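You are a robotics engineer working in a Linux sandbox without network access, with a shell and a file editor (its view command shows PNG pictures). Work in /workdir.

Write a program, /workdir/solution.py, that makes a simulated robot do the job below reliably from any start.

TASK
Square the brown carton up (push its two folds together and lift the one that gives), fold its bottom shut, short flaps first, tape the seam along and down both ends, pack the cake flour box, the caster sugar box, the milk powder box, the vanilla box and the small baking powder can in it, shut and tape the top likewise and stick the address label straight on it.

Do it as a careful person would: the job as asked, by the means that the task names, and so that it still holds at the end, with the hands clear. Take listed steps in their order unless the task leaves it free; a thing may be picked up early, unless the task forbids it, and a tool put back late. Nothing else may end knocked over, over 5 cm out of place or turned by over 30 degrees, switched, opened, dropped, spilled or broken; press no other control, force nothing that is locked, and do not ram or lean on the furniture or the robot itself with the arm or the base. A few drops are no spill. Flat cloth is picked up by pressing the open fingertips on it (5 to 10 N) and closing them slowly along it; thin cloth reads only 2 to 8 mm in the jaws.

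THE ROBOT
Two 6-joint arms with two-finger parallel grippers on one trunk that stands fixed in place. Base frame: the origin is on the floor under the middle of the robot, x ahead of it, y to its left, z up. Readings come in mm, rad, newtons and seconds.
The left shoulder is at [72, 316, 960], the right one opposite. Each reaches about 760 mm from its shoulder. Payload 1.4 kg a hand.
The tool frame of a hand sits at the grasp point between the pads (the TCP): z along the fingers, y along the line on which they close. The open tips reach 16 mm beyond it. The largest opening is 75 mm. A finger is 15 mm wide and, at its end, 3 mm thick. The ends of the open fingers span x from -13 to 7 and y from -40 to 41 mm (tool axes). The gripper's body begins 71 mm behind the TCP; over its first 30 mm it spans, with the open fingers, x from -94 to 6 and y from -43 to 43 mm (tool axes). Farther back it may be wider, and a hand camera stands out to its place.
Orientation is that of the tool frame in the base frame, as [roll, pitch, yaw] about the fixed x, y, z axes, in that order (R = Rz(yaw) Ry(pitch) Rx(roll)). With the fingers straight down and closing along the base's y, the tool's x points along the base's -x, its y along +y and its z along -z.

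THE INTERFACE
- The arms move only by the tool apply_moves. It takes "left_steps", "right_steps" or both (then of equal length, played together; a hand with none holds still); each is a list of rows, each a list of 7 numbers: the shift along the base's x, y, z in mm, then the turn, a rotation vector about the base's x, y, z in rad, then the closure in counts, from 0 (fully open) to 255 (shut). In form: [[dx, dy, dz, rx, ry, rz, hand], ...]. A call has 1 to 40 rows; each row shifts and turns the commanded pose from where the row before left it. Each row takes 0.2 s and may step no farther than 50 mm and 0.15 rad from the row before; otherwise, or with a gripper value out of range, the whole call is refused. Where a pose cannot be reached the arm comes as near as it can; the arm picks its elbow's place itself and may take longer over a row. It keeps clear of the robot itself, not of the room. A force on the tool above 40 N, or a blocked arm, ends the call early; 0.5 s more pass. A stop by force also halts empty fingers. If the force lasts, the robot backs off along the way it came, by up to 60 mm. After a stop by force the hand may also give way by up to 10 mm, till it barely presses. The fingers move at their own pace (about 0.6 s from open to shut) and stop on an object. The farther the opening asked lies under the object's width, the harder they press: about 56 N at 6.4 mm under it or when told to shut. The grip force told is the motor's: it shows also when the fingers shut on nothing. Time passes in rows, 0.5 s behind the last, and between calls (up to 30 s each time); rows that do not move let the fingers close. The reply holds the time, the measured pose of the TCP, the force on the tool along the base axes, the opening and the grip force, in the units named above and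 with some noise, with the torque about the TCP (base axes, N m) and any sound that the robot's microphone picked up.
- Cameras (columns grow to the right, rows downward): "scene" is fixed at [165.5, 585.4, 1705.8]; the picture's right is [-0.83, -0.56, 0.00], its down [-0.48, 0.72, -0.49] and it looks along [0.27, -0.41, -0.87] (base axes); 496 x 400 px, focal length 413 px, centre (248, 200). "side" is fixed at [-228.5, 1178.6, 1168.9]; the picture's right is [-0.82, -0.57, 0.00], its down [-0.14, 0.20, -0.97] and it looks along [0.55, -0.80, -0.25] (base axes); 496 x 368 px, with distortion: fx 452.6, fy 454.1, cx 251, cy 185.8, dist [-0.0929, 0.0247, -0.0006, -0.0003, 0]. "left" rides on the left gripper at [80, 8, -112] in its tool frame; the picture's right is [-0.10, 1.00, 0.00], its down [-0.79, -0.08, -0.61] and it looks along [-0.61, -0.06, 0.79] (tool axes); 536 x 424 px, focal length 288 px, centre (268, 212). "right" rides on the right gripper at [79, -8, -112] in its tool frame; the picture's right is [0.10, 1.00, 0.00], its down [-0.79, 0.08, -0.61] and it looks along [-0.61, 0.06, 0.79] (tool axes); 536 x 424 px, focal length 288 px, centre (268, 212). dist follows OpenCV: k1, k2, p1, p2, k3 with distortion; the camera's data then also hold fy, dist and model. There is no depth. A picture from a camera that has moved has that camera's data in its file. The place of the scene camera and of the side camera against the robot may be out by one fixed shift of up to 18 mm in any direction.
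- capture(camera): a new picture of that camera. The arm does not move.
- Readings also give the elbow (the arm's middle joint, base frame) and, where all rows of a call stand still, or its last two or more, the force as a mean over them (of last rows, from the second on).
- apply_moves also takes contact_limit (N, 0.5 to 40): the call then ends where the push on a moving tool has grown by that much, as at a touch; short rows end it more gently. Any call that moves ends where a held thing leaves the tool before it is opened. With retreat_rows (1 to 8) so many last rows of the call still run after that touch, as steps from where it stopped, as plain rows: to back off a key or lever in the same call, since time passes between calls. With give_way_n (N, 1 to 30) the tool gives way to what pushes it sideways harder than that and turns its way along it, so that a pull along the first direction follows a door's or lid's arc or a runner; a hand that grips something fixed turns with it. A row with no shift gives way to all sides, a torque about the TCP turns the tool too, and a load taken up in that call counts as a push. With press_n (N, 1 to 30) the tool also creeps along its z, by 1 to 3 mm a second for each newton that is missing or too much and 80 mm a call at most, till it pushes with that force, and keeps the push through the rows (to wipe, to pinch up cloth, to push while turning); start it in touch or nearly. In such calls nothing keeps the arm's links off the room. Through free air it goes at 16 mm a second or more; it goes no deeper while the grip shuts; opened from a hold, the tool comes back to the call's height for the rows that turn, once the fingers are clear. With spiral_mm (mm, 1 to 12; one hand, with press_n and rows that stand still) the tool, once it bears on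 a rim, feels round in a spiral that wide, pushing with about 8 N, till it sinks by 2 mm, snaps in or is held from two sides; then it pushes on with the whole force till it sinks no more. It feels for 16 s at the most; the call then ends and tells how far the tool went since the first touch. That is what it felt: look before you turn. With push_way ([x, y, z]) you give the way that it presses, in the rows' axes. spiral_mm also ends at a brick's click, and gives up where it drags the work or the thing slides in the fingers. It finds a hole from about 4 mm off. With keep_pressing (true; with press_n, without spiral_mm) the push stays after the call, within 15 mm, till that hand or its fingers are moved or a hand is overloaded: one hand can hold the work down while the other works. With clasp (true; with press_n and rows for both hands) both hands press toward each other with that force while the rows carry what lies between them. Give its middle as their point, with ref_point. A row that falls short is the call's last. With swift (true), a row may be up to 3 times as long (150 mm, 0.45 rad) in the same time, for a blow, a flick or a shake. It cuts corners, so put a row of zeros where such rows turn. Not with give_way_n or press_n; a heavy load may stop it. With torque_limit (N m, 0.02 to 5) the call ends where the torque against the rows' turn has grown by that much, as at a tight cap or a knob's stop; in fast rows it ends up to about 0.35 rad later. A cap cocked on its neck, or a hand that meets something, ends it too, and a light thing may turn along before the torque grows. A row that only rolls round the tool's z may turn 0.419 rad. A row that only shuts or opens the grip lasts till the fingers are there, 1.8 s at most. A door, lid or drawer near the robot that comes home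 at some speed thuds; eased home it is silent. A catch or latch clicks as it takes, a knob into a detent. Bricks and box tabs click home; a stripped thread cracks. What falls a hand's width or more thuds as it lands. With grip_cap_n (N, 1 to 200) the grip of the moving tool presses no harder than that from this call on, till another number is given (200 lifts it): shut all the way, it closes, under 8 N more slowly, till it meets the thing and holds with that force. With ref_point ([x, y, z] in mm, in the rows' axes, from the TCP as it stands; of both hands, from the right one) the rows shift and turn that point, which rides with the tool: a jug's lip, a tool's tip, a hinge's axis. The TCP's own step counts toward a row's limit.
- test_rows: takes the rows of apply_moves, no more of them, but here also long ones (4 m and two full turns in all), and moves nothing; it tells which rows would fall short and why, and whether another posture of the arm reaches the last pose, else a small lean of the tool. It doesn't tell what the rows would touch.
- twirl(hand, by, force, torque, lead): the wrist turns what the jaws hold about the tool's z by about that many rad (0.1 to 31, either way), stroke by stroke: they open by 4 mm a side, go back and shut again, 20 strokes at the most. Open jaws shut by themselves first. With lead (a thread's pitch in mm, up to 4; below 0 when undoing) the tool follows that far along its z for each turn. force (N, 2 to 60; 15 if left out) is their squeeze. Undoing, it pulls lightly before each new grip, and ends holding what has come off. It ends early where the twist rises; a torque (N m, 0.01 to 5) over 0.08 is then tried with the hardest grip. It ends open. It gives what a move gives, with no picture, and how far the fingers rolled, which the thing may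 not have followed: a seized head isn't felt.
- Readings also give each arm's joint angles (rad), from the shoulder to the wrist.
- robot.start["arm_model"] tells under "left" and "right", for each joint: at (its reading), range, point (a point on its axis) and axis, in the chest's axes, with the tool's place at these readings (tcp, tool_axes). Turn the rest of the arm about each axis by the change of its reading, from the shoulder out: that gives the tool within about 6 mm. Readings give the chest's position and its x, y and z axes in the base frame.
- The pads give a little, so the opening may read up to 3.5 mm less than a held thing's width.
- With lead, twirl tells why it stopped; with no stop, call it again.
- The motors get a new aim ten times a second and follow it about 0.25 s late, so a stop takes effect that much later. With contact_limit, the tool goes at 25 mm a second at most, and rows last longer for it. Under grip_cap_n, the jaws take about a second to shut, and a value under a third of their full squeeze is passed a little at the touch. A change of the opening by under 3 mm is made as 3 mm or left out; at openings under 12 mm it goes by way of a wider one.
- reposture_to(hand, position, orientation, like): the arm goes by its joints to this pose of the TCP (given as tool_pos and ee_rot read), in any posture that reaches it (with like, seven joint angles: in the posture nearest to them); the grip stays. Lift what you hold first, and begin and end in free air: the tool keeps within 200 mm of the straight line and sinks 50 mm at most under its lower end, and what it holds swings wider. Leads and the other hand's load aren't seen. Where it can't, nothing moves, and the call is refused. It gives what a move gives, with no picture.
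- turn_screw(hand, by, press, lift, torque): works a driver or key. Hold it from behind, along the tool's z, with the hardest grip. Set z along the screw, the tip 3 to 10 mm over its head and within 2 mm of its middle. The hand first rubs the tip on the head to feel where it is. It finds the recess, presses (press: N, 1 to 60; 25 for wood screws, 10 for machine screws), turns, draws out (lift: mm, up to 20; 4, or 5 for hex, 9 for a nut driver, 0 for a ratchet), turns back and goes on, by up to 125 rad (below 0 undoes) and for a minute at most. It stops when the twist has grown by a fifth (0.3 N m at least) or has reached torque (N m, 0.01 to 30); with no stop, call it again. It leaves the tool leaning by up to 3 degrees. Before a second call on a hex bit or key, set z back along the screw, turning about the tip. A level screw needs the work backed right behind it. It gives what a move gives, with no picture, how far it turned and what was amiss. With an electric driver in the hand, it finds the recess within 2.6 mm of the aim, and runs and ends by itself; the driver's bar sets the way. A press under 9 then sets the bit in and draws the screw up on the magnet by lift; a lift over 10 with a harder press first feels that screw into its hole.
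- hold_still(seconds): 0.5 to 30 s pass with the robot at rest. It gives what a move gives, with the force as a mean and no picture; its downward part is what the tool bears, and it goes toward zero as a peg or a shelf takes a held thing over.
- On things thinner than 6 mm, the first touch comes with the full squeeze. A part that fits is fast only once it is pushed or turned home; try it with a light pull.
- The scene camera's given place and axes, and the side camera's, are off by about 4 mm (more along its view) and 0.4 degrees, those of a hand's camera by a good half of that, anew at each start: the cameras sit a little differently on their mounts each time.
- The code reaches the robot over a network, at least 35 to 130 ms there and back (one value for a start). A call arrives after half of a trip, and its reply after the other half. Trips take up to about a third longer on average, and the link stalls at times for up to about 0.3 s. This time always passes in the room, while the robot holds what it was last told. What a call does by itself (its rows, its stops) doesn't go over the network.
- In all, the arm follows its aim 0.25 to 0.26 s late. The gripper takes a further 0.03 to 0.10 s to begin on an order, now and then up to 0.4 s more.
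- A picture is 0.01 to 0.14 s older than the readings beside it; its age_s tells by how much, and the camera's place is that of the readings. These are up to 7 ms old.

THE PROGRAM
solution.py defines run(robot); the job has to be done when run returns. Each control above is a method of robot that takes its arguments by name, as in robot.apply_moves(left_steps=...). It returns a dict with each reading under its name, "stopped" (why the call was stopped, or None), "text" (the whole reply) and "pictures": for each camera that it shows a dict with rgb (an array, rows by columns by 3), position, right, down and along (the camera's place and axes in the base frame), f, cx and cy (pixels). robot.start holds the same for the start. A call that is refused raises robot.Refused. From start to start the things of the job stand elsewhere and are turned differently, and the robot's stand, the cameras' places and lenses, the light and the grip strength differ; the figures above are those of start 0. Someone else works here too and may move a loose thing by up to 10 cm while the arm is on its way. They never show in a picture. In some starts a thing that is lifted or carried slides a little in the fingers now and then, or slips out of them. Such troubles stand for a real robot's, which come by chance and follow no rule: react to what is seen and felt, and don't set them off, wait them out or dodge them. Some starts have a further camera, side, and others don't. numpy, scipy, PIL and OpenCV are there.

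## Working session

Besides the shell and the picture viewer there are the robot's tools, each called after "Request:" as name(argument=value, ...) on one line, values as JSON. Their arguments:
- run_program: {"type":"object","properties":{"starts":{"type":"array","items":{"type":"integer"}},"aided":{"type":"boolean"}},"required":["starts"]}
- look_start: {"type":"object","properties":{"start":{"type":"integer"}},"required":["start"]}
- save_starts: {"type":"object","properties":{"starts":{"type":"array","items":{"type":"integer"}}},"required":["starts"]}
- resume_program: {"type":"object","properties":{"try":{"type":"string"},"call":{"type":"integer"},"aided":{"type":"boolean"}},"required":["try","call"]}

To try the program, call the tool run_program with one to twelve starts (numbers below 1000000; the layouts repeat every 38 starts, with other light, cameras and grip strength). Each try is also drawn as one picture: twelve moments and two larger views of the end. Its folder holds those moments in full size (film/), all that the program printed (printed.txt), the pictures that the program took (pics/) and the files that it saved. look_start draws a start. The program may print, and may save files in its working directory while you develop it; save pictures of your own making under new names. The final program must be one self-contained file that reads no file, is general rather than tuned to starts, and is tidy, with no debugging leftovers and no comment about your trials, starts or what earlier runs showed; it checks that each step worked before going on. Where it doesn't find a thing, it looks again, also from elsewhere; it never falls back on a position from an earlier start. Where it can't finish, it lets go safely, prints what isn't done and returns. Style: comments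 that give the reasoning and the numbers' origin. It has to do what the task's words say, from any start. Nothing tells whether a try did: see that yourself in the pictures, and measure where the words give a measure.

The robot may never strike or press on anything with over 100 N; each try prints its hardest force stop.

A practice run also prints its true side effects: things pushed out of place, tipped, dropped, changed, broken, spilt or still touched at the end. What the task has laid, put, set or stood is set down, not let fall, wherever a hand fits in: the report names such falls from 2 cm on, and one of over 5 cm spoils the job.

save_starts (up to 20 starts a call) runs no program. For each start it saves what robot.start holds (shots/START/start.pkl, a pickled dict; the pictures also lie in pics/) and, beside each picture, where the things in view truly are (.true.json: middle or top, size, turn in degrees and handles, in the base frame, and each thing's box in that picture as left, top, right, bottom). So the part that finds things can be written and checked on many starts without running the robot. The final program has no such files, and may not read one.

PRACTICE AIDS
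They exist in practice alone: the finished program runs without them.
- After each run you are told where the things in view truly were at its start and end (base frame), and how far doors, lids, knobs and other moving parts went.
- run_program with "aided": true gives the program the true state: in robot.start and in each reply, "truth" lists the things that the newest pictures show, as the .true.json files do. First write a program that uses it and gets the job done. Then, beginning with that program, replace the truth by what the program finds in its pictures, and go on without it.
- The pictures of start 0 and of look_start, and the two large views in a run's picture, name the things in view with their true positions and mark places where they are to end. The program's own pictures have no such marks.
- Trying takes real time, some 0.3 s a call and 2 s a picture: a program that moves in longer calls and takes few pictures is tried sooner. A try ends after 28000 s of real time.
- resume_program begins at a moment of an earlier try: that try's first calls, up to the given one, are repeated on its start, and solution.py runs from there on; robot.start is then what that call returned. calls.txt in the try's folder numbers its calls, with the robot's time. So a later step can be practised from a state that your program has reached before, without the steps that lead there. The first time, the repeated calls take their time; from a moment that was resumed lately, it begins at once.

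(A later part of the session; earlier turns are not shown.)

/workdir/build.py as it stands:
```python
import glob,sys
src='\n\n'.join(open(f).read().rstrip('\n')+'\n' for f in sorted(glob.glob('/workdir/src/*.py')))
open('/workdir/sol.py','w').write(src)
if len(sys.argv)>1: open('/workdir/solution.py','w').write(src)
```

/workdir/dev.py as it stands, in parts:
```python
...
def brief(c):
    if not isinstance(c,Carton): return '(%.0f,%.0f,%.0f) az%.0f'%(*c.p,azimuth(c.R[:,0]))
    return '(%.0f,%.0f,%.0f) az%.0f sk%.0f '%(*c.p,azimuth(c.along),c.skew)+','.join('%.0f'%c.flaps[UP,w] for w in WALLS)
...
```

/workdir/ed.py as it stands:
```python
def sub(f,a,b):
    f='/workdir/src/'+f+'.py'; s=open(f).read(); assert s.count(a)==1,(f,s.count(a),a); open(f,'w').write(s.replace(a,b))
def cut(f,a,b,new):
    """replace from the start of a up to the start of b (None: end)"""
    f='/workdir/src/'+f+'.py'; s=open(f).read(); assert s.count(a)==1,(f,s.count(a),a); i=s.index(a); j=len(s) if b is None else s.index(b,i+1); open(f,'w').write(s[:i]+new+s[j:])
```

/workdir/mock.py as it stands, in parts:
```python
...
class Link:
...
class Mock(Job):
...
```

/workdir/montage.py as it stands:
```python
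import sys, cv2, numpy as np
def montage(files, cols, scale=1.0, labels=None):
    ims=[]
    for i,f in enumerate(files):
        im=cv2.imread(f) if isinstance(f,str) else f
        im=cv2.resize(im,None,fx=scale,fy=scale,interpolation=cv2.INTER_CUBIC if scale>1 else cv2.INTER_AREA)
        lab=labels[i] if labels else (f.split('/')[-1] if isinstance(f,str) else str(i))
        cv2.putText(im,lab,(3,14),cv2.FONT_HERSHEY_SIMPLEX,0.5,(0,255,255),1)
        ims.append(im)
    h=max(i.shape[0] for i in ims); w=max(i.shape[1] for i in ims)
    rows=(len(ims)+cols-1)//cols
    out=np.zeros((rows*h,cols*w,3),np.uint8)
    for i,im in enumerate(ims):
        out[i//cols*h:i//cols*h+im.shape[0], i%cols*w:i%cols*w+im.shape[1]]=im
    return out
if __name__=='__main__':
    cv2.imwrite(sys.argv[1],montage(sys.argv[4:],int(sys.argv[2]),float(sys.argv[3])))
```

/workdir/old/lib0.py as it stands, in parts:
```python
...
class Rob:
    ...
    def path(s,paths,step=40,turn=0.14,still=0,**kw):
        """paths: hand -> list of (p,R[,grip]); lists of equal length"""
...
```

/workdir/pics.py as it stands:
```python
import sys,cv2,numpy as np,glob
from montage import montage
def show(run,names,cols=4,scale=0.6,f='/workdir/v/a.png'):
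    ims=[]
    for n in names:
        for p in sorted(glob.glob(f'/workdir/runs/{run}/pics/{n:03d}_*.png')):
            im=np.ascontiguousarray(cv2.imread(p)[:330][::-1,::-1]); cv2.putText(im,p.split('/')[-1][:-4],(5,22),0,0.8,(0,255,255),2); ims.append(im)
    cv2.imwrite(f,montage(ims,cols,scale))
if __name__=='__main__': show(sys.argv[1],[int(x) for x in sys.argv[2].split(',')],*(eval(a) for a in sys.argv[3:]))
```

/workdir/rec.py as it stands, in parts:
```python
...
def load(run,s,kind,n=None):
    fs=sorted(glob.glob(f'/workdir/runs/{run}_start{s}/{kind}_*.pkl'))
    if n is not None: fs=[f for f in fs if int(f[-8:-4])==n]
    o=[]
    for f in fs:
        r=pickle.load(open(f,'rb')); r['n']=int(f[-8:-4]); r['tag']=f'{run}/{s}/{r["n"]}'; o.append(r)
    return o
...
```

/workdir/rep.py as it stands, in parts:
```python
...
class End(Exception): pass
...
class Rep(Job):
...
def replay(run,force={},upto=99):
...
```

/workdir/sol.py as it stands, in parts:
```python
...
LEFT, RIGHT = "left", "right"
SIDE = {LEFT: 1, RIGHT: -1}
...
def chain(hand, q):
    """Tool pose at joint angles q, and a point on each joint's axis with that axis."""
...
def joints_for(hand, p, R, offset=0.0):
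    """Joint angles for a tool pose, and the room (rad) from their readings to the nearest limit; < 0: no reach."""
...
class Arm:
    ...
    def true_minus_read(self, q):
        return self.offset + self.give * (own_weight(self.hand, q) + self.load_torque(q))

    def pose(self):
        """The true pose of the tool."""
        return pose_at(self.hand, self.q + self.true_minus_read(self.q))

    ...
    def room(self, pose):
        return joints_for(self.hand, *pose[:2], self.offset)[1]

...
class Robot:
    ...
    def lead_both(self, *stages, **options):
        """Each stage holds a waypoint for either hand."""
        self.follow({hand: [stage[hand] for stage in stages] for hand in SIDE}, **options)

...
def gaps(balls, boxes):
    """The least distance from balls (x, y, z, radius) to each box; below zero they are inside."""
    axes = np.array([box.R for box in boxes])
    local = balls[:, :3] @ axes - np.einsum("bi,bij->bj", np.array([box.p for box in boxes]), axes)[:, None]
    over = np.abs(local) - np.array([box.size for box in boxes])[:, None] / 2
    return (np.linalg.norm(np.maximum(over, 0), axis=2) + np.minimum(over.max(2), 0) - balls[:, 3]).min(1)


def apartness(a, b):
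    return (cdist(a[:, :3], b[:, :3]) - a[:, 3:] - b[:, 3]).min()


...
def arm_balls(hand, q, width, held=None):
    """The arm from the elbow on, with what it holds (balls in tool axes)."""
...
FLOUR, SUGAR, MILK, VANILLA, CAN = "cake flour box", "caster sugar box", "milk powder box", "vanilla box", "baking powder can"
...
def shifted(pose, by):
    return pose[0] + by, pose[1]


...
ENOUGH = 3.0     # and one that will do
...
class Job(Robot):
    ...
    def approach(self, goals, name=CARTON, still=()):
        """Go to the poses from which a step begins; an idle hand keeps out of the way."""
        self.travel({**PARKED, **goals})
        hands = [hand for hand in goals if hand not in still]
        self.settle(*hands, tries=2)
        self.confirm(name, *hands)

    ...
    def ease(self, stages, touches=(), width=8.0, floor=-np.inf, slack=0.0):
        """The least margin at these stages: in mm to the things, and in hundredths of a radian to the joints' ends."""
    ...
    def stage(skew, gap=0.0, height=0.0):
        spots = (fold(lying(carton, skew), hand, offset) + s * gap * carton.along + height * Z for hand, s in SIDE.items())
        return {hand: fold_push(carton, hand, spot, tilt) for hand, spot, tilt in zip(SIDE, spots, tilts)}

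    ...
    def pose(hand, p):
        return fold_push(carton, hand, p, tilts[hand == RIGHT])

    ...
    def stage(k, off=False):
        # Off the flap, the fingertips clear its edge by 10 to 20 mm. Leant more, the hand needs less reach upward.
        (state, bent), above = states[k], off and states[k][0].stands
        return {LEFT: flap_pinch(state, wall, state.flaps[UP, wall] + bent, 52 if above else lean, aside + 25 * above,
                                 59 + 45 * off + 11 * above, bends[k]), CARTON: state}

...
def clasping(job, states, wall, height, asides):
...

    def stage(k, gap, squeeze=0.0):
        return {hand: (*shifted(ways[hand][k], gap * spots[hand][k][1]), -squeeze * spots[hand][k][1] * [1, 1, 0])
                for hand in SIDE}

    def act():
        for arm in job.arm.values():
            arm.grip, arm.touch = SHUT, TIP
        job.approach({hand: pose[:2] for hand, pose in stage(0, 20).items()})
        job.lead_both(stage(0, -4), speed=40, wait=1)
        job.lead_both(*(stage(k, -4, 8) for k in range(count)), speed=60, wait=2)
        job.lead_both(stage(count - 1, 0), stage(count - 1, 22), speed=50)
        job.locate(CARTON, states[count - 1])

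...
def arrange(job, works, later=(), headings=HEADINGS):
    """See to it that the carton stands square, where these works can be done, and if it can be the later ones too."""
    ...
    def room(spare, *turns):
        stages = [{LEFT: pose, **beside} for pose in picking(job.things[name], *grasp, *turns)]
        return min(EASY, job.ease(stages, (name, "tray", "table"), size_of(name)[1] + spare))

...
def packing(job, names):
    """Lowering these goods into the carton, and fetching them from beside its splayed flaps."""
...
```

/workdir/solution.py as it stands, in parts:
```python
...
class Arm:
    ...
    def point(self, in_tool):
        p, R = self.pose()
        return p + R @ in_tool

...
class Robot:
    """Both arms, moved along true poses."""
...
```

```bash
cd /workdir && cat > /tmp/r315.py <<'EOF'
import sys; sys.path.insert(0,'/workdir')
import rep, sol, dev, pickle
from sol import *
s0=rep.Rep.send
def _s(job,rows,**k):
    if job.link.n==514:
        print('SEND',list(rows),len(list(rows.values())[0]))
        pickle.dump(({a:b for a,b in job.__dict__.items() if a not in('link','reading')},rows),open('/workdir/old/job315.pkl','wb'))
        qs={h:job.arm[h].q for h in SIDE}
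        for i in range(-1,6):
            if i>=0: qs.update({h:joints_for(h,*rows[h][i][:2])[0] for h in rows})
            B={h:arm_balls(h,qs[h],0) for h in SIDE}
            print(i,'apart',round(apartness(*B.values())),'fore',round(apartness(B[LEFT][-10:],B[RIGHT])),{n:round(gaps(B[LEFT],b).min()) for n,b in job.room.things.items() if gaps(B[LEFT],b).min()<120})
            for h in SIDE: c=chain(h,qs[h]); print('   ',h,c[0],np.array(c[2])[2:5].round().tolist())
        raise rep.End('x')
    s0(job,rows,**k)
rep.Rep.send=_s
rep.replay('123_start315',{},8)
EOF
export OPENBLAS_NUM_THREADS=1; python3 /tmp/r315.py 2>&1 | cat; tail -32 runs/rep_start315/log.txt | cut -c1-190; for c in scene side; do python3 -c "
import json;print(json.load(open('/workdir/shots/315/pics/000_$c.json'))['position'])"; done; python3 pics.py 123_start315 513,514,529,530 2 1.0
```

```text
#420 attempt:10 carton (464,62,793) az105 sk91 -0,0,5,-2 m0.59/4v 5s 
#434 spread_long_flaps:14 carton (472,59,793) az97 sk93 0,-1,-10,-8 m0.65/2v 3s 
#447 splay_short_flaps:10 carton (476,58,794) az103 sk92 -36,-32,-10,-6 m0.59/2v 1s 
   (flipped verdict at 460 to False)
   c 460 stow:1 [30. 34. 32.]  the carton is not where it was
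#464 stow:1 carton (477,60,795) az103 sk92 -31,-32,-9,-7 m0.57/1v 2s 
#478 pack:33 carton (477,59,794) az102 sk92 -37,-32,-9,-5 m0.52/2v 4s 
#490 act:7 carton (453,65,794) az106 sk92 -38,-32,-9,-7 m0.55/2v 2s 
#514 pack:33 carton (451,65,792) az105 sk92 -37,-33,-9,-8 m0.53/2v 1s 
SEND ['left', 'right'] 30
-1 apart 111 fore 183 {'carton': 111}
    left [ 294.5  100.3 1033.8] [[59.0, 301.0, 1223.0], [239.0, 130.0, 1270.0], [261.0, 110.0, 1202.0]]
    right [ 368.5  -81.5 1028.1] [[143.0, -258.0, 1214.0], [365.0, -148.0, 1260.0], [386.0, -137.0, 1190.0]]
0 apart 94 fore 168 {'carton': 105}
    left [ 315.8   92.3 1034.6] [[72.0, 290.0, 1224.0], [261.0, 130.0, 1270.0], [285.0, 109.0, 1203.0]]
    right [ 359.3  -81.6 1030.2] [[131.0, -264.0, 1217.0], [351.0, -150.0, 1261.0], [374.0, -139.0, 1192.0]]
1 apart 83 fore 159 {'carton': 100}
    left [ 330.1   89.4 1033.1] [[82.0, 283.0, 1224.0], [277.0, 130.0, 1268.0], [303.0, 110.0, 1202.0]]
    right [ 348.7  -82.8 1029.1] [[120.0, -268.0, 1220.0], [340.0, -151.0, 1260.0], [363.0, -139.0, 1191.0]]
2 apart 75 fore 154 {'carton': 96}
    left [ 344.9   87.4 1031.2] [[93.0, 277.0, 1223.0], [294.0, 131.0, 1266.0], [320.0, 113.0, 1200.0]]
    right [ 339.8  -75.6 1025.6] [[114.0, -270.0, 1221.0], [333.0, -150.0, 1254.0], [357.0, -137.0, 1185.0]]
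3 apart 69 fore 148 {'carton': 94}
    left [ 360.2   86.4 1029.1] [[104.0, 271.0, 1222.0], [311.0, 134.0, 1264.0], [338.0, 116.0, 1197.0]]
    right [ 342.8  -64.  1002. ] [[123.0, -264.0, 1219.0], [343.0, -140.0, 1230.0], [365.0, -127.0, 1160.0]]
4 apart 69 fore 148 {'carton': 93}
    left [ 375.8   86.4 1026.6] [[115.0, 267.0, 1220.0], [329.0, 138.0, 1260.0], [356.0, 121.0, 1194.0]]
    right [342.5 -53.2 990.1] [[124.0, -263.0, 1218.0], [342.0, -136.0, 1215.0], [366.0, -122.0, 1146.0]]
5 apart 70 fore 152 {'carton': 95}
    left [ 391.7   87.4 1023.8] [[127.0, 263.0, 1218.0], [346.0, 143.0, 1257.0], [374.0, 127.0, 1190.0]]
    right [341.3 -43.  978.6] [[126.0, -261.0, 1218.0], [341.0, -132.0, 1200.0], [366.0, -117.0, 1132.0]]
END End('x')
[784.4, -327.4, 1660.5]
[92.1, -1156.9, 1239.8]
```

View /workdir/v/a.png

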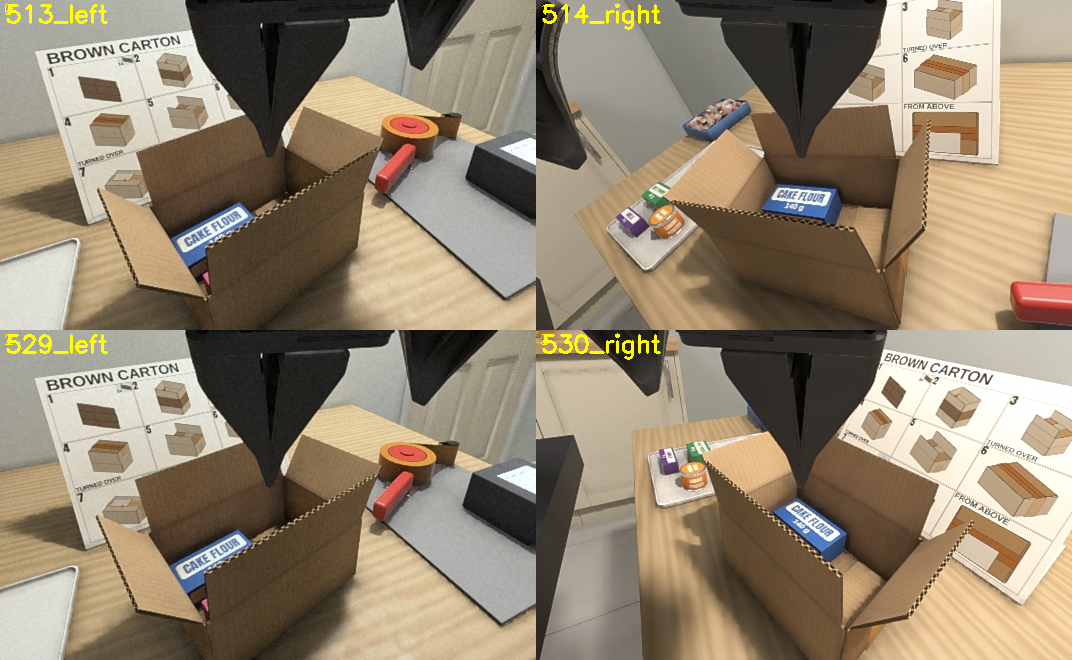

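```bash
cd /workdir && cat > /tmp/a315.py <<'EOF'
import sys; sys.path.insert(0,'/workdir')
import pickle, sol, json, dev
from sol import *
d,rows=pickle.load(open('old/job315.pkl','rb'))
room=d['room']
print({n:dev.brief(t) for n,t in d['things'].items()})
for i in list(range(10,30,2))+[29]:
    qs={h:joints_for(h,*rows[h][i][:2])[0] for h in rows}
    qs={h:q+d['arm'][h].true_minus_read(q) for h,q in qs.items()}
    B={h:arm_balls(h,qs[h],0) for h in SIDE}
    print(i,'apart',round(apartness(*B.values())),'fore',{n:round(gaps(B[LEFT][-12:],b).min()) for n,b in room.things.items() if gaps(B[LEFT][-12:],b).min()<150},'hand',{n:round(gaps(B[LEFT][:-12],b).min()) for n,b in room.things.items() if gaps(B[LEFT][:-12],b).min()<60},np.array(chain(LEFT,qs[LEFT])[2])[2:5].round().tolist(),qs[LEFT].round(2).tolist())
print([ (b.p,b.size,b.R[:,2]) for b in room.things['leaflet']])
print([t for t in json.load(open('shots/315/pics/000_scene.true.json')) if 'carton' not in t['name'] or 'card' in t['name']][-5:])
EOF
python3 /tmp/a315.py | cut -c1-900; grep -n -B3 -A6 "^LEAFLET" src/e_things.py
```

```text
{'leaflet': '(648,103,743) az9', 'carton': '(451,65,792) az105 sk92 -37,-33,-9,-8', 'board': '(445,-314,743) az0', 'milk powder box': '(368,462,759) az92', 'vanilla box': '(301,454,758) az92', 'baking powder can': '(341,358,763) az0', 'tray': '(424,422,740) az92', 'address label': '(358,-385,823) az0', 'label feeder': '(390,-385,786) az0', 'tape gun': '(548,-286,780) az-65'}
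10 apart 109 fore {} hand {} [[191.0, 261.0, 1197.0], [431.0, 191.0, 1226.0], [462.0, 182.0, 1159.0]] [0.29, 0.46, 1.24, 1.0, 1.25, 0.21]
12 apart 141 fore {} hand {} [[215.0, 268.0, 1185.0], [461.0, 217.0, 1211.0], [492.0, 210.0, 1144.0]] [0.21, 0.55, 1.16, 0.98, 1.16, 0.18]
14 apart 172 fore {} hand {'carton': 48} [[237.0, 278.0, 1171.0], [487.0, 246.0, 1194.0], [519.0, 242.0, 1127.0]] [0.12, 0.65, 1.07, 0.96, 1.07, 0.14]
16 apart 212 fore {} hand {'carton': 55} [[258.0, 291.0, 1155.0], [509.0, 280.0, 1175.0], [542.0, 279.0, 1109.0]] [0.04, 0.74, 0.99, 0.95, 0.98, 0.11]
18 apart 257 fore {'leaflet': 143} hand {} [[275.0, 305.0, 1137.0], [528.0, 310.0, 1145.0], [558.0, 311.0, 1077.0]] [-0.02, 0.83, 0.95, 0.93, 0.84, 0.04]
20 apart 272 fore {'leaflet': 99} hand {'carton': 36} [[291.0, 313.0, 1118.0], [541.0, 327.0, 1085.0], [562.0, 329.0, 1014.0]] [-0.06, 0.93, 1.02, 0.9, 0.62, -0.1]
22 apart 277 fore {'leaflet': 70, 'carton': 148} hand {'carton': 31} [[305.0, 322.0, 1097.0], [548.0, 343.0, 1034.0], [562.0, 345.0, 961.0]] [-0.09, 1.02, 1.04, 0.87, 0.41, -0.24]
24 apart 262 fore {'leaflet': 42, 'carton': 122} hand {'leaflet': 48, 'carton': 25} [[320.0, 309.0, 1071.0], [564.0, 317.0, 1011.0], [581.0, 318.0, 938.0]] [-0.03, 1.14, 0.91, 0.86, 0.36, -0.19]
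26 apart 240 fore {'table': 142, 'leaflet': 20, 'carton': 88, 'tray': 143} hand {'leaflet': 32, 'carton': 24} [[331.0, 298.0, 1042.0], [575.0, 297.0, 978.0], [591.0, 297.0, 906.0]] [0.01, 1.25, 0.82, 0.86, 0.31, -0.17]
28 apart 213 fore {'table': 108, 'leaflet': 1, 'carton': 54, 'tray': 117} hand {'table': 49, 'leaflet': 19, 'carton': 26} [[338.0, 287.0, 1013.0], [581.0, 276.0, 944.0], [596.0, 275.0, 872.0]] [0.05, 1.37, 0.72, 0.85, 0.26, -0.15]
29 apart 198 fore {'table': 91, 'leaflet': -6, 'carton': 38, 'tray': 107} hand {'table': 35, 'leaflet': 14, 'carton': 19} [[341.0, 281.0, 998.0], [582.0, 265.0, 927.0], [597.0, 264.0, 855.0]] [0.07, 1.43, 0.67, 0.84, 0.24, -0.13]
[(array([738.4, 118.3, 861.9]), array([ 40., 420., 297.]), array([0.5, 0.1, 0.9]))]
22-                    [block(0 * Z, 50, 50, 40)], (28, 0.42, np.array(list(product((-10, 10), (-10, 10), (-5, 10))))))}
23-TRAY = Thing((430, 390, TABLE + 6), [block(0 * Z, 220, 320, 12)])
24-BOARD = Thing((470, -390, TABLE + 4), [block(0 * Z, 340, 280, 8)])
25:LEAFLET = Thing((660, 60, TABLE), [Box(rot(Y, 30) @ vec(1, 0, 148.5), rot(Y, 30), (2, 420, 297))],
26-                bulk=[Box(rot(Y, 30) @ vec(20, 0, 148.5), rot(Y, 30), (40, 420, 297))])
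27-TABLE_EDGE = Thing((290, 0, TABLE), [block(0 * Z, 0.2, 900, 0.2)])
28-FEEDER = Thing((420, -450, BOARD_TOP + 37), [block(0 * Z, 107, 119, 73)])
29-LABEL_LENGTH, LABEL_WIDTH = 114.0, 76.0
30-# Its glaring white looks larger than it is, and so nearer: the label's height is not left to the fit.
31-LABEL = Thing((390, -450, BOARD_TOP + 75), [block(0 * Z, LABEL_LENGTH, LABEL_WIDTH, 0.4)]).but(spread=(10, 10, 0, 0, 0, 6))Traceback (most recent call last):
  File "/tmp/a315.py", line 13, in <module>
    print([t for t in json.load(open('shots/315/pics/000_scene.true.json')) if 'carton' not in t['name'] or 'card' in t['name']][-5:])
                                                                                               ~^^^^^^^^
TypeError: string indices must be integers, not 'str'
```

```bash
cd /workdir && cat > /tmp/e3.py <<'EOF'
from ed import *
sub('k_move', '''    def stage(k, gap, squeeze=0.0):
        return {hand: (*shifted(ways[hand][k], gap * spots[hand][k][1]), -squeeze * spots[hand][k][1] * [1, 1, 0])
                for hand in SIDE}
''', '''    def stage(k, gap, squeeze=0.0):
        return {hand: (*shifted(ways[hand][k], gap * spots[hand][k][1]), -squeeze * spots[hand][k][1] * [1, 1, 0])
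                for hand in SIDE}

    def standing_back(k, far):
        """So far from the walls, unless something is close behind an arm; its pokes always leave it 10 mm."""
        def free(hand, pose):
            return min(job.ease([{hand: pose}], slack=np.inf), 2 * ENOUGH)

        return {hand: max((stage(k, gap)[hand] for gap in (far, 15, 10)), key=partial(free, hand)) for hand in SIDE}
''')
sub('k_move', '''        job.approach({hand: pose[:2] for hand, pose in stage(0, 20).items()})
        job.lead_both(stage(0, -4)''', '''        job.approach({hand: pose[:2] for hand, pose in standing_back(0, 20).items()})
        job.lead_both(stage(0, -4)''')
sub('k_move', 'stage(count - 1, 0), stage(count - 1, 22)', 'stage(count - 1, 0), standing_back(count - 1, 22)')
EOF
PYTHONPATH=/workdir python3 /tmp/e3.py; python3 build.py; cat mock.py; cat mall.sh; ls runs/123_start319/pics/*.png | xargs -n1 basename | awk -F_ '$1>=490 && $1<=560' | tr '\n' ' '
```

```text
# dry run on a layout: the arms go exactly where they are aimed and things are where they are expected
import sys,time,traceback,pickle
from lay import *
import sol
class Link:
    def __init__(s,n): s.start=pickle.load(open(f'/workdir/shots/{n}/start.pkl','rb')); s.t=0; s.n=0
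    def hold_still(s,seconds): s.t+=seconds
VERB=len(sys.argv)>2 and sys.argv[2]=='v'
class Mock(Job):
    def send(s,rows,**k):
        for h in rows:
            a=s.arm[h]; a.grip=rows[h][-1][2]; a.command=rows[h][-1][:2]; a.q=a.reading_for(a.aim); a.read_pose=pose_at(h,a.q); a.width=75*(1-a.grip/255)
            if a.held is not None and h==LEFT: a.width=s.w
        s.heard='rip'
        s.link.t+=.2*len(rows[h])+.6; s.link.n+=1
    def settle(s,*a,**k): pass
    def look(s,h): s.pics+=1; return Link.__new__(Link)
    def confirm(s,n,*h): s.pics+=len(h)
    def locate(s,name,*g,hands=SIDE,sides=1):
        g=g[0] if g else s.things[name]; s.note(name,g); s.pictures(g.p+20*Z,[h for h in hands if s.arm[h].held is None]); return g
    def best_place(s,*a):
        s.np=getattr(s,'np',0)+1; return Job.best_place(s,*a)
    def choose(s,work,thing=None):
        e,c=s.best_choice(work,thing or s.carton); s.eases.append((round(e),sys._getframe(1).f_code.co_name.replace('<dictcomp>',sys._getframe(2).f_code.co_name),c)); return c
    def follow(s,paths,*a,**k):
        for i in range(len(next(iter(paths.values())))):
            B={h:(arm.balls(joints_for(h,*paths[h][i][:2])[0]) if h in paths else arm.balls()) for h,arm in s.arm.items()}
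            f=sys._getframe(1)
            while f.f_code.co_name in('lead','lead_both','shift','travel','approach','pictures','locate'): f=f.f_back
            w={'l|r':apartness(B[LEFT],B[RIGHT])-20}
            for h in paths:
                for n,b in s.room.things.items():
                    if n not in(CARTON,'table') and n not in GOODS and not(n in(TAPE_GUN,'board') and 'gun' in f.f_code.co_name) and not(n in(ADDRESS,LABEL_FEEDER) and 'label' in f.f_code.co_name) and not(n=='tray' and f.f_code.co_name=='pack'): w[h[0]+'|'+n]=gaps(B[h],b).min()
            for n,v in w.items():
                if v<2: key=f.f_code.co_name+':'+n; s.near[key]=min(s.near.get(key,9),round(v))
        return Job.follow(s,paths,*a,**k)
    def attempt(s,what,step,*a,**k): return step()
sol.require=lambda g,t:None if g or not any(w in str(t) for w in('cannot get','no place','no room')) else (_ for _ in ()).throw(Trouble(t))
sol.measure_hold=lambda job:None
sol.measure_label=lambda job:(job.pictures(job.arm[RIGHT].point(job.hold[0]),[LEFT],0,330),job.hold)[1]
sol.found=lambda t,*a:(t,1.)
sol.fitted=lambda t,s,v,*a:(t,v)
sol.tape_on=lambda v,p,*a:np.full(len(p),sys._getframe(1).f_code.co_name!='find_rolled')
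way0=sol.way_in
def _way(job,name):
    r=way0(job,name); lean,pitch,offset=r[:3]; panels=job.carton.boxes()
    boxes=[Box(p.p+38*p.R[:,1],p.R,p.size+76*Y) for p in panels[:4]+panels[8:]]+[b for k in job.packed for b in slot(job.carton,k).boxes()]
    poses=lowering(job.carton,name,lean,(pitch,offset),(0,25,50,80,110,185))
    gap=min(gaps(arm_balls(LEFT,joints_for(LEFT,*p)[0],size_of(name)[1]+6),boxes).min() for p in poses[:-1]); reach=min(job.arm[LEFT].room(p) for p in poses)
    pick=best_picking(job,name,(pitch,offset),{CARTON:job.carton})[0]
    if VERB or gap<0 or reach<.04 or pick<3 or r[-1]: job.near['%s%s g%.0f r%.0f p'%(name.split()[-2],tuple(int(x) for x in r),gap,100*reach)]=pick
    return r
sol.way_in=_way
slide0=sol.slide_carton
def _slide(job,goal,*r): job.near['SLIDE@%s'%sys._getframe(2).f_code.co_name]=np.linalg.norm(goal.p-job.carton.p); slide0(job,goal)
sol.slide_carton=_slide
def dry(n,upto=99):
    j=Mock(Link(n)); j.pics=0; j.w=40; j.eases=[]; j.near={}; th=layout(n); j.table_edge=th.pop('edge').p[0]; t0=time.time()
    for k,t in th.items(): j.note({'gun':TAPE_GUN,'label':ADDRESS,'feeder':LABEL_FEEDER}.get(k,k),t)
    for h in SIDE: j.arm[h].aim=survey_pose(h,*SURVEY[-1])
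    out=['from %.0f,%.0f,%.0f'%(*j.carton.p[:2],azimuth(j.carton.along))]
    for name,step in STEPS[1:upto]:
        t=time.time()
        try: step(j)
        except Trouble as e: out.append('FAIL %s: %s @%s'%(step.__name__,e,[f.name for f in traceback.extract_tb(sys.exc_info()[2]) if f.name not in('<lambda>','attempt','dry')][1:])); break
        c=j.carton; s='%.0f,%.0f,%.0f'%(*c.p[:2],azimuth(c.along))
        if VERB: print(step.__name__,s,'%.0fs'%(time.time()-t),j.link.n,j.link.t)
        if step.__name__ in('erect_carton','stand_carton','set_upright','shut_top','stick_label'): out.append(s)
    print(n,'e%.0f'%j.table_edge,*out,'| low',*['%s%s=%d'%(f,'' if not VERB else c,e) for e,f,c in j.eases if e<6 or VERB],'| near',*['%s=%d'%k for k in j.near.items()],'| %.0fs'%(time.time()-t0),*([j.link.n,j.link.t,j.pics] if VERB else []),flush=True)
    return j
if __name__=='__main__':
    for n in eval(sys.argv[1]): dry(n,int(os.environ.get('UPTO',99)))
cd /workdir; export OPENBLAS_NUM_THREADS=1; python3 build.py; rm -f v/m0.txt v/m1.txt
python3 mock.py "list(${1:-range(38)})[::2]" > v/m0.txt 2>&1 &
python3 mock.py "list(${1:-range(38)})[1::2]" > v/m1.txt 2>&1; wait; cat v/m0.txt v/m1.txt | sort -n
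491_left.png 492_right.png 495_left.png 505_left.png 515_left.png 516_right.png 520_left.png 529_left.png 539_left.png 540_right.png 544_left.png 545_right.png 551_left.png 552_right.png 556_right.png 557_left.png 
```

```bash
cd /workdir && PYTHONPATH=/workdir python3 -c "
from ed import *
sub('k_move','return min(job.ease([{hand: pose}], slack=np.inf), 2 * ENOUGH)','return round(min(job.ease([{hand: pose}], slack=np.inf), 2 * ENOUGH))')"; python3 build.py; cat > /tmp/b315.py <<'EOF'
import sys; sys.path.insert(0,'/workdir'); sys.argv=sys.argv[:1]
from mock import *
import dev
d,rows=pickle.load(open('old/job315.pkl','rb'))
dev.MOVES=open('/dev/null','w')
j=Mock(Link(315)); j.__dict__.update(d); j.pics=0; j.w=40; j.eases=[]; j.near={}
for a in j.arm.values(): a.aim=a.pose()
arrange(j, packing(j,[MILK]), packing(j,[VANILLA,CAN])); print(j.near, dev.brief(j.carton))
EOF
export OPENBLAS_NUM_THREADS=1; python3 /tmp/b315.py; python3 pics.py 123_start319 539,540 2 1.0
```

```text
{'SLIDE@<module>': np.float64(36.02955526057988)} (418,80,792) az105 sk92 -37,-33,-9,-8
```

View /workdir/v/a.png

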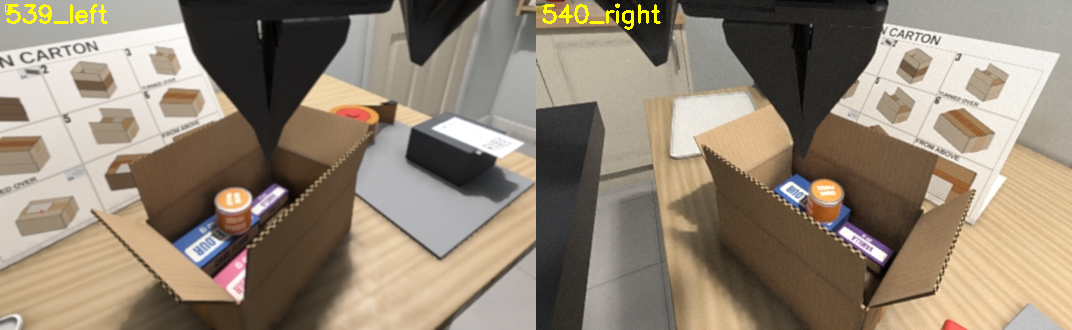

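```bash
cd /workdir && bash mall.sh > v/mall.txt 2>&1; sed -E 's/from.*\| low/| low/' v/mall.txt | cut -c1-260
```

```text
Still running in the background as job /tmp/bash_jobs.1000/148d33f233ce (pid 12523).
```

```bash
cat /tmp/bash_jobs.1000/148d33f233ce/stdout
```

```text
0 e352 | low | near SLIDE@ready_for_short_flaps=83 SLIDE@lay_label=0 | 58s
1 e184 | low | near powder(14, 20, 14, 22, 180, 0, 20) g6 r44 p=10 vanilla(11, 30, 4, 22, 180, 0, 30) g3 r88 p=10 SLIDE@crease=53 SLIDE@lay_label=0 | 71s
2 e179 | low | near SLIDE@crease=53 SLIDE@lay_label=0 | 65s
3 e286 | low crease=4 | near SLIDE@lay_label=0 | 66s
4 e291 | low | near SLIDE@crease=63 SLIDE@lay_label=0 | 114s
5 e288 | low crease=4 | near SLIDE@lay_label=0 | 60s
6 e240 | low | near SLIDE@crease=86 SLIDE@lay_label=0 | 65s
7 e232 | low crease=4 | near SLIDE@lay_label=0 | 72s
8 e281 | low | near SLIDE@crease=36 SLIDE@lay_label=0 | 57s
9 e280 | low | near SLIDE@crease=41 SLIDE@lay_label=0 | 62s
10 e334 | low | near SLIDE@lay_label=0 | 68s
11 e232 | low | near SLIDE@crease=72 SLIDE@lay_label=12 | 65s
12 e240 | low | near SLIDE@crease=93 SLIDE@lay_label=0 | 64s
13 e287 | low open_folds=3 | near SLIDE@crease=41 SLIDE@lay_label=0 | 52s
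14 e245 | low | near SLIDE@crease=74 SLIDE@lay_label=0 | 74s
15 e233 | low open_folds=4 | near SLIDE@crease=93 SLIDE@lay_label=12 | 60s
16 e230 | low | near SLIDE@crease=41 SLIDE@lay_label=0 | 62s
17 e281 | low crease=4 | near SLIDE@lay_label=0 | 57s
18 e176 | low | near SLIDE@crease=87 SLIDE@lay_label=0 | 67s
19 e290 | low | near SLIDE@crease=36 SLIDE@lay_label=0 | 54s
20 e176 | low | near SLIDE@crease=31 SLIDE@lay_label=0 | 69s
21 e341 | low | near SLIDE@ready_for_short_flaps=100 SLIDE@lay_label=0 | 56s
22 e220 | low open_folds=5 | near go:r|board=1 SLIDE@crease=64 SLIDE@lay_label=0 | 60s
23 e287 | low | near SLIDE@crease=41 SLIDE@lay_label=0 | 57s
24 e228 | low | near SLIDE@crease=63 SLIDE@lay_label=0 | 86s
25 e230 | low | near SLIDE@crease=63 SLIDE@lay_label=0 | 68s
26 e328 | low | near SLIDE@ready_for_short_flaps=100 SLIDE@lay_label=0 | 101s
27 e242 | low | near SLIDE@crease=72 SLIDE@lay_label=12 | 72s
28 e245 | low | near go:r|board=1 SLIDE@crease=63 SLIDE@lay_label=0 | 63s
29 e236 | low | near SLIDE@lay_label=0 | 64s
30 e280 | low | near SLIDE@crease=63 SLIDE@lay_label=0 | 70s
31 e174 | low | near SLIDE@crease=53 SLIDE@lay_label=0 | 62s
32 e278 | low crease=4 | near SLIDE@lay_label=0 | 63s
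33 e237 | low | near SLIDE@crease=48 SLIDE@lay_label=12 | 70s
34 e334 | low | near SLIDE@ready_for_short_flaps=80 SLIDE@lay_label=0 | 73s
35 e213 | low | near go:r|board=1 SLIDE@crease=87 SLIDE@lay_label=0 | 57s
36 e293 | low crease=4 | near SLIDE@lay_label=0 | 49s
37 e339 | low | near SLIDE@ready_for_short_flaps=80 SLIDE@lay_label=0 | 69s
```

```bash
cd /workdir && python3 build.py x && python3 lint.py && cp solution.py old/solution_124clean.py && cat >> solution.py <<'E'


import sys as _sys
_KNOWN = ('clock', 'left_', 'right_', 'chest', 'left joints allow', 'right joints allow', 'stops so far')
_SKIP = {'call', 'send', 'play', 'follow', 'lead', 'lead_both', 'shift', '<lambda>', 'attempt', '_call'}
_call0, _run0, _LOG = Robot.call, run, []
def _call(self, control, **k):
    _call0(self, control, **k)
    x = [l for l in self.reading['text'].split('\n') if not l.startswith(_KNOWN)]
    f, names = _sys._getframe(1), []
    while f and len(names) < 4:
        if f.f_code.co_name not in _SKIP: names.append('%s:%d' % (f.f_code.co_name, f.f_lineno - f.f_code.co_firstlineno))
        f = f.f_back
    o = ''
    for h, m in self.arm.items():
        o += ' %s%s e%s F%s w%.1f' % (h[0], np.int32(np.round(m.point(m.touch))), np.int32(np.round(m.point(m.touch) - m.aim[0] - m.aim[1] @ m.touch)), np.int32(np.round(m.force)), m.width)
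    _LOG.append('%.1f %s%s%s' % (self.reading['clock'], '<'.join(names), o, ' !! ' + ' | '.join(x) if x else ''))
Robot.call = _call
def run(robot):
    try: _run0(robot)
    finally: open('extra.txt', 'w').write('\n'.join(_LOG))
E
python3 -c "import solution"
```

```text
unused []
unused members set()
unused in refined {'views', 'others'}
3170 lines; over 130: 0
```

Request:
run_program(starts=[322,323,324,325,326,327,328,329,330,331,332,333])

```text
start 322: the program ran to its end; ended at 110 s after 41 calls; force stops 0; side effects: none; picture: runs/125_start322/film.png
truly, at the start (base frame, mm): brown carton middle [338.0, 49.0, 742.0], turned -96.0 degrees; cake flour box middle [307.0, 325.0, 764.0], turned -178.0 degrees; brown carton inside top [294.0, 53.0, 818.0], turned -96.0 degrees; caster sugar box middle [304.0, 410.0, 761.0], turned -178.0 degrees; milk powder box middle [346.0, 489.0, 759.0], turned -178.0 degrees; vanilla box middle [338.0, 557.0, 758.0], turned -178.0 degrees; small baking powder can middle [242.0, 518.0, 764.0], turned -178.0 degrees; address label middle [320.0, -459.0, 823.0], turned -90.0 degrees; brown carton left bottom flap middle [257.0, 92.0, 748.0], turned to 0.0 degrees (shut 90.0, open 0.0); brown carton front bottom flap middle [250.0, 58.0, 742.0], turned to 0.0 degrees (shut 90.0, open 0.0); brown carton left wall middle [341.0, 84.0, 748.0], turned to 2.0 degrees (shut 90.0, open 0.0); white goods tray middle [303.0, 435.0, 746.0], turned -178.0 degrees; brown carton back bottom flap middle [235.0, -91.0, 751.0], turned to 0.0 degrees (shut 90.0, open 0.0); brown carton left top flap middle [426.0, 76.0, 748.0], turned to 0.0 degrees (shut 90.0, open 0.0); brown carton back wall middle [323.0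, -100.0, 751.0], turned to 178.0 degrees (shut 90.0, open 0.0); brown carton front top flap middle [426.0, 40.0, 742.0], turned to 0.0 degrees (shut 90.0, open 0.0)
truly, at the end (base frame, mm): brown carton middle [338.0, 49.0, 742.0], turned -96.0 degrees; cake flour box middle [307.0, 325.0, 764.0], turned -178.0 degrees; brown carton inside top [294.0, 53.0, 818.0], turned -96.0 degrees; caster sugar box middle [304.0, 410.0, 761.0], turned -178.0 degrees; milk powder box middle [346.0, 489.0, 759.0], turned -178.0 degrees; vanilla box middle [338.0, 557.0, 758.0], turned -178.0 degrees; small baking powder can middle [242.0, 518.0, 764.0], turned -178.0 degrees; address label middle [320.0, -459.0, 823.0], turned -90.0 degrees; label feeder middle [346.0, -459.0, 785.0], turned -90.0 degrees; white goods tray middle [303.0, 435.0, 746.0], turned -178.0 degrees; tape board middle [405.0, -387.0, 744.0], turned -90.0 degrees; red tape gun middle [409.0, -312.0, 777.0], turned 0.0 degrees; checked tea towel middle [607.0, 524.0, 762.0], its own corners [[524.0, 596.0, 745.0], [524.0, 463.0, 745.0], [680.0, 456.0, 780.0], [650.0, 596.0, 746.0]], 21% lying open; small blue tray middle [605.0, 525.0, 760.0], turned -90.0 degrees; brown carton right top flap middle [405.0, -143.0, 744.0], turned to -0.0 degrees (shut 90.0, open 0.0); brown carton back wall middle [323.0, -100.0, 751.0], turned to 178.0 degrees (shut 90.0, open 0.0)
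truly, parts that move: brown carton left bottom flap turns from 90 (shut) to 0 (open) degrees: 0 at the start, 0 to 0 on the way, 0 at the end; brown carton front bottom flap turns from 90 (shut) to 0 (open) degrees: 0 at the start, 0 to 0 on the way, 0 at the end; brown carton left wall turns from 90 (shut) to 0 (open) degrees: 2 at the start, 2 to 2 on the way, 2 at the end; brown carton back bottom flap turns from 90 (shut) to 0 (open) degrees: 0 at the start, 0 to 0 on the way, 0 at the end; brown carton left top flap turns from 90 (shut) to 0 (open) degrees: 0 at the start, 0 to 0 on the way, 0 at the end; brown carton back wall turns from 90 (shut) to 0 (open) degrees: 178 at the start, 178 to 178 on the way, 178 at the end; brown carton front top flap turns from 90 (shut) to 0 (open) degrees: 0 at the start, 0 to 0 on the way, 0 at the end; brown carton right wall turns from 90 (shut) to 0 (open) degrees: 2 at the start, 2 to 2 on the way, 2 at the end
Stopped: the milk powder box is not to be seen. Not done: finding the things, readying the tape gun, squaring the carton up, standing it up, folding the bottom shut, taping the bottom, turning the carton over, packing, folding the top shut, taping the top, sticking the label on, putting the tape gun back.

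start 323: the program ran to its end; ended at 1757 s after 837 calls; force stops 0; side effects: none; picture: runs/125_start323/film.png
truly, at the start (base frame, mm): brown carton middle [452.0, 77.0, 742.0], turned -101.0 degrees; cake flour box middle [587.0, 371.0, 764.0], turned -88.0 degrees; brown carton inside top [408.0, 85.0, 818.0], turned -101.0 degrees; caster sugar box middle [502.0, 368.0, 761.0], turned -88.0 degrees; milk powder box middle [423.0, 411.0, 759.0], turned -88.0 degrees; vanilla box middle [356.0, 404.0, 758.0], turned -88.0 degrees; small baking powder can middle [393.0, 307.0, 764.0], turned -88.0 degrees; address label middle [459.0, -466.0, 823.0], turned -75.0 degrees; brown carton back bottom flap middle [337.0, -54.0, 751.0], turned to 0.0 degrees (shut 90.0, open 0.0); brown carton right bottom flap middle [334.0, -89.0, 744.0], turned to -0.0 degrees (shut 90.0, open 0.0); white goods tray middle [477.0, 368.0, 746.0], turned -88.0 degrees; brown carton back wall middle [424.0, -71.0, 751.0], turned to 178.0 degrees (shut 90.0, open 0.0); brown carton front bottom flap middle [365.0, 93.0, 742.0], turned to 0.0 degrees (shut 90.0, open 0.0); brown carton left bottom flap middle [375.0, 127.0, 748.0], turned to 0.0 degrees (shut 90.0, open 0.0); brown carton left wall middle [459.0, 111.0, 748.0], turned to 2.0 degrees (shut 90.0, open 0.0); brown carton back top flap middle [512.0, -87.0, 751.0], turned to 0.0 degrees (shut 90.0, open 0.0)
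truly, at the end (base frame, mm): brown carton middle [541.0, -2.0, 792.0], turned -100.0 degrees; cake flour box middle [424.0, -31.0, 767.0], turned 79.0 degrees; brown carton inside top [465.0, 11.0, 748.0], turned -100.0 degrees; caster sugar box middle [493.0, -46.0, 765.0], turned 79.0 degrees; milk powder box middle [504.0, 49.0, 762.0], turned 79.0 degrees; vanilla box middle [434.0, 76.0, 761.0], turned -100.0 degrees; small baking powder can middle [432.0, -6.0, 807.0], turned 90.0 degrees; address label middle [508.0, 2.0, 845.0], turned -8.0 degrees; label feeder middle [484.0, -460.0, 785.0], turned -75.0 degrees; white goods tray middle [477.0, 368.0, 746.0], turned -88.0 degrees; tape board middle [523.0, -375.0, 744.0], turned -75.0 degrees; red tape gun middle [500.0, -294.0, 777.0], turned 15.0 degrees; brown carton left wall middle [484.0, 121.0, 792.0], turned to 89.5 degrees (shut 90.0, open 0.0); brown carton left top flap middle [478.0, 83.0, 839.0], turned to 90.0 degrees (shut 90.0, open 0.0); brown carton right wall middle [445.0, -99.0, 792.0], turned to 89.5 degrees (shut 90.0, open 0.0); checked tea towel middle [707.0, 575.0, 762.0], its own corners [[624.0, 646.0, 745.0], [624.0, 514.0, 745.0], [779.0, 506.0, 780.0], [749.0, 646.0, 746.0]], 21% lying open
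truly, parts that move: brown carton back bottom flap turns from 90 (shut) to 0 (open) degrees: 0 at the start, -16.5 to 90.3 on the way, 90 at the end; brown carton right bottom flap turns from 90 (shut) to 0 (open) degrees: -0 at the start, -0 to 147.1 on the way, 89.7 at the end; brown carton back wall turns from 90 (shut) to 0 (open) degrees: 178 at the start, 45 to 178 on the way, 90.5 at the end; brown carton front bottom flap turns from 90 (shut) to 0 (open) degrees: 0 at the start, -0.1 to 90.3 on the way, 90 at the end; brown carton left bottom flap turns from 90 (shut) to 0 (open) degrees: 0 at the start, 0 to 142.6 on the way, 89.7 at the end; brown carton left wall turns from 90 (shut) to 0 (open) degrees: 2 at the start, 2 to 135 on the way, 89.5 at the end; brown carton back top flap turns from 90 (shut) to 0 (open) degrees: 0 at the start, -18.3 to 90.3 on the way, 90.2 at the end; brown carton right wall turns from 90 (shut) to 0 (open) degrees: 2 at the start, 2 to 135 on the way, 89.5 at the end
While trying to fold a long flap: the carton is not where it was.
While trying to turn the carton round: the carton is not where it was.

start 324: the program ran to its end; ended at 1761 s after 872 calls; force stops 0; side effects: none; picture: runs/125_start324/film.png
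truly, at the start (base frame, mm): brown carton middle [415.0, 173.0, 742.0], turned -100.0 degrees; cake flour box middle [505.0, 425.0, 764.0], turned -90.0 degrees; brown carton inside top [371.0, 180.0, 818.0], turned -100.0 degrees; caster sugar box middle [420.0, 425.0, 761.0], turned -90.0 degrees; milk powder box middle [343.0, 470.0, 759.0], turned -90.0 degrees; vanilla box middle [275.0, 465.0, 758.0], turned -90.0 degrees; small baking powder can middle [310.0, 367.0, 764.0], turned -90.0 degrees; address label middle [320.0, -359.0, 823.0], turned -90.0 degrees; brown carton back bottom flap middle [303.0, 40.0, 751.0], turned to 0.0 degrees (shut 90.0, open 0.0); brown carton right bottom flap middle [301.0, 5.0, 744.0], turned to -0.0 degrees (shut 90.0, open 0.0); brown carton back wall middle [390.0, 25.0, 751.0], turned to 178.0 degrees (shut 90.0, open 0.0); brown carton right wall middle [385.0, -10.0, 744.0], turned to 2.0 degrees (shut 90.0, open 0.0); brown carton front bottom flap middle [328.0, 188.0, 742.0], turned to 0.0 degrees (shut 90.0, open 0.0); brown carton back top flap middle [478.0, 11.0, 751.0], turned to 0.0 degrees (shut 90.0, open 0.0); brown carton right top flap middle [468.0, -23.0, 744.0], turned to -0.0 degrees (shut 90.0, open 0.0); brown carton left bottom flap middle [337.0, 222.0, 748.0], turned to 0.0 degrees (shut 90.0, open 0.0)
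truly, at the end (base frame, mm): brown carton middle [474.0, 79.0, 792.0], turned -96.0 degrees; cake flour box middle [361.0, 47.0, 768.0], turned 83.0 degrees; brown carton inside top [398.0, 87.0, 748.0], turned -96.0 degrees; caster sugar box middle [427.0, 33.0, 765.0], turned 81.0 degrees; milk powder box middle [437.0, 123.0, 762.0], turned -99.0 degrees; vanilla box middle [367.0, 148.0, 761.0], turned -100.0 degrees; small baking powder can middle [364.0, 79.0, 805.0], turned 75.0 degrees; address label middle [432.0, 78.0, 845.0], turned -7.0 degrees; label feeder middle [346.0, -359.0, 785.0], turned -90.0 degrees; white goods tray middle [395.0, 425.0, 746.0], turned -90.0 degrees; tape board middle [405.0, -287.0, 744.0], turned -90.0 degrees; brown carton left wall middle [410.0, 198.0, 792.0], turned to 89.7 degrees (shut 90.0, open 0.0); brown carton left top flap middle [406.0, 160.0, 839.0], turned to 90.0 degrees (shut 90.0, open 0.0); red tape gun middle [407.0, -213.0, 777.0], turned -1.0 degrees; checked tea towel middle [607.0, 624.0, 762.0], its own corners [[524.0, 696.0, 745.0], [524.0, 563.0, 745.0], [680.0, 556.0, 780.0], [650.0, 696.0, 746.0]], 21% lying open; small blue tray middle [605.0, 625.0, 760.0], turned -90.0 degrees
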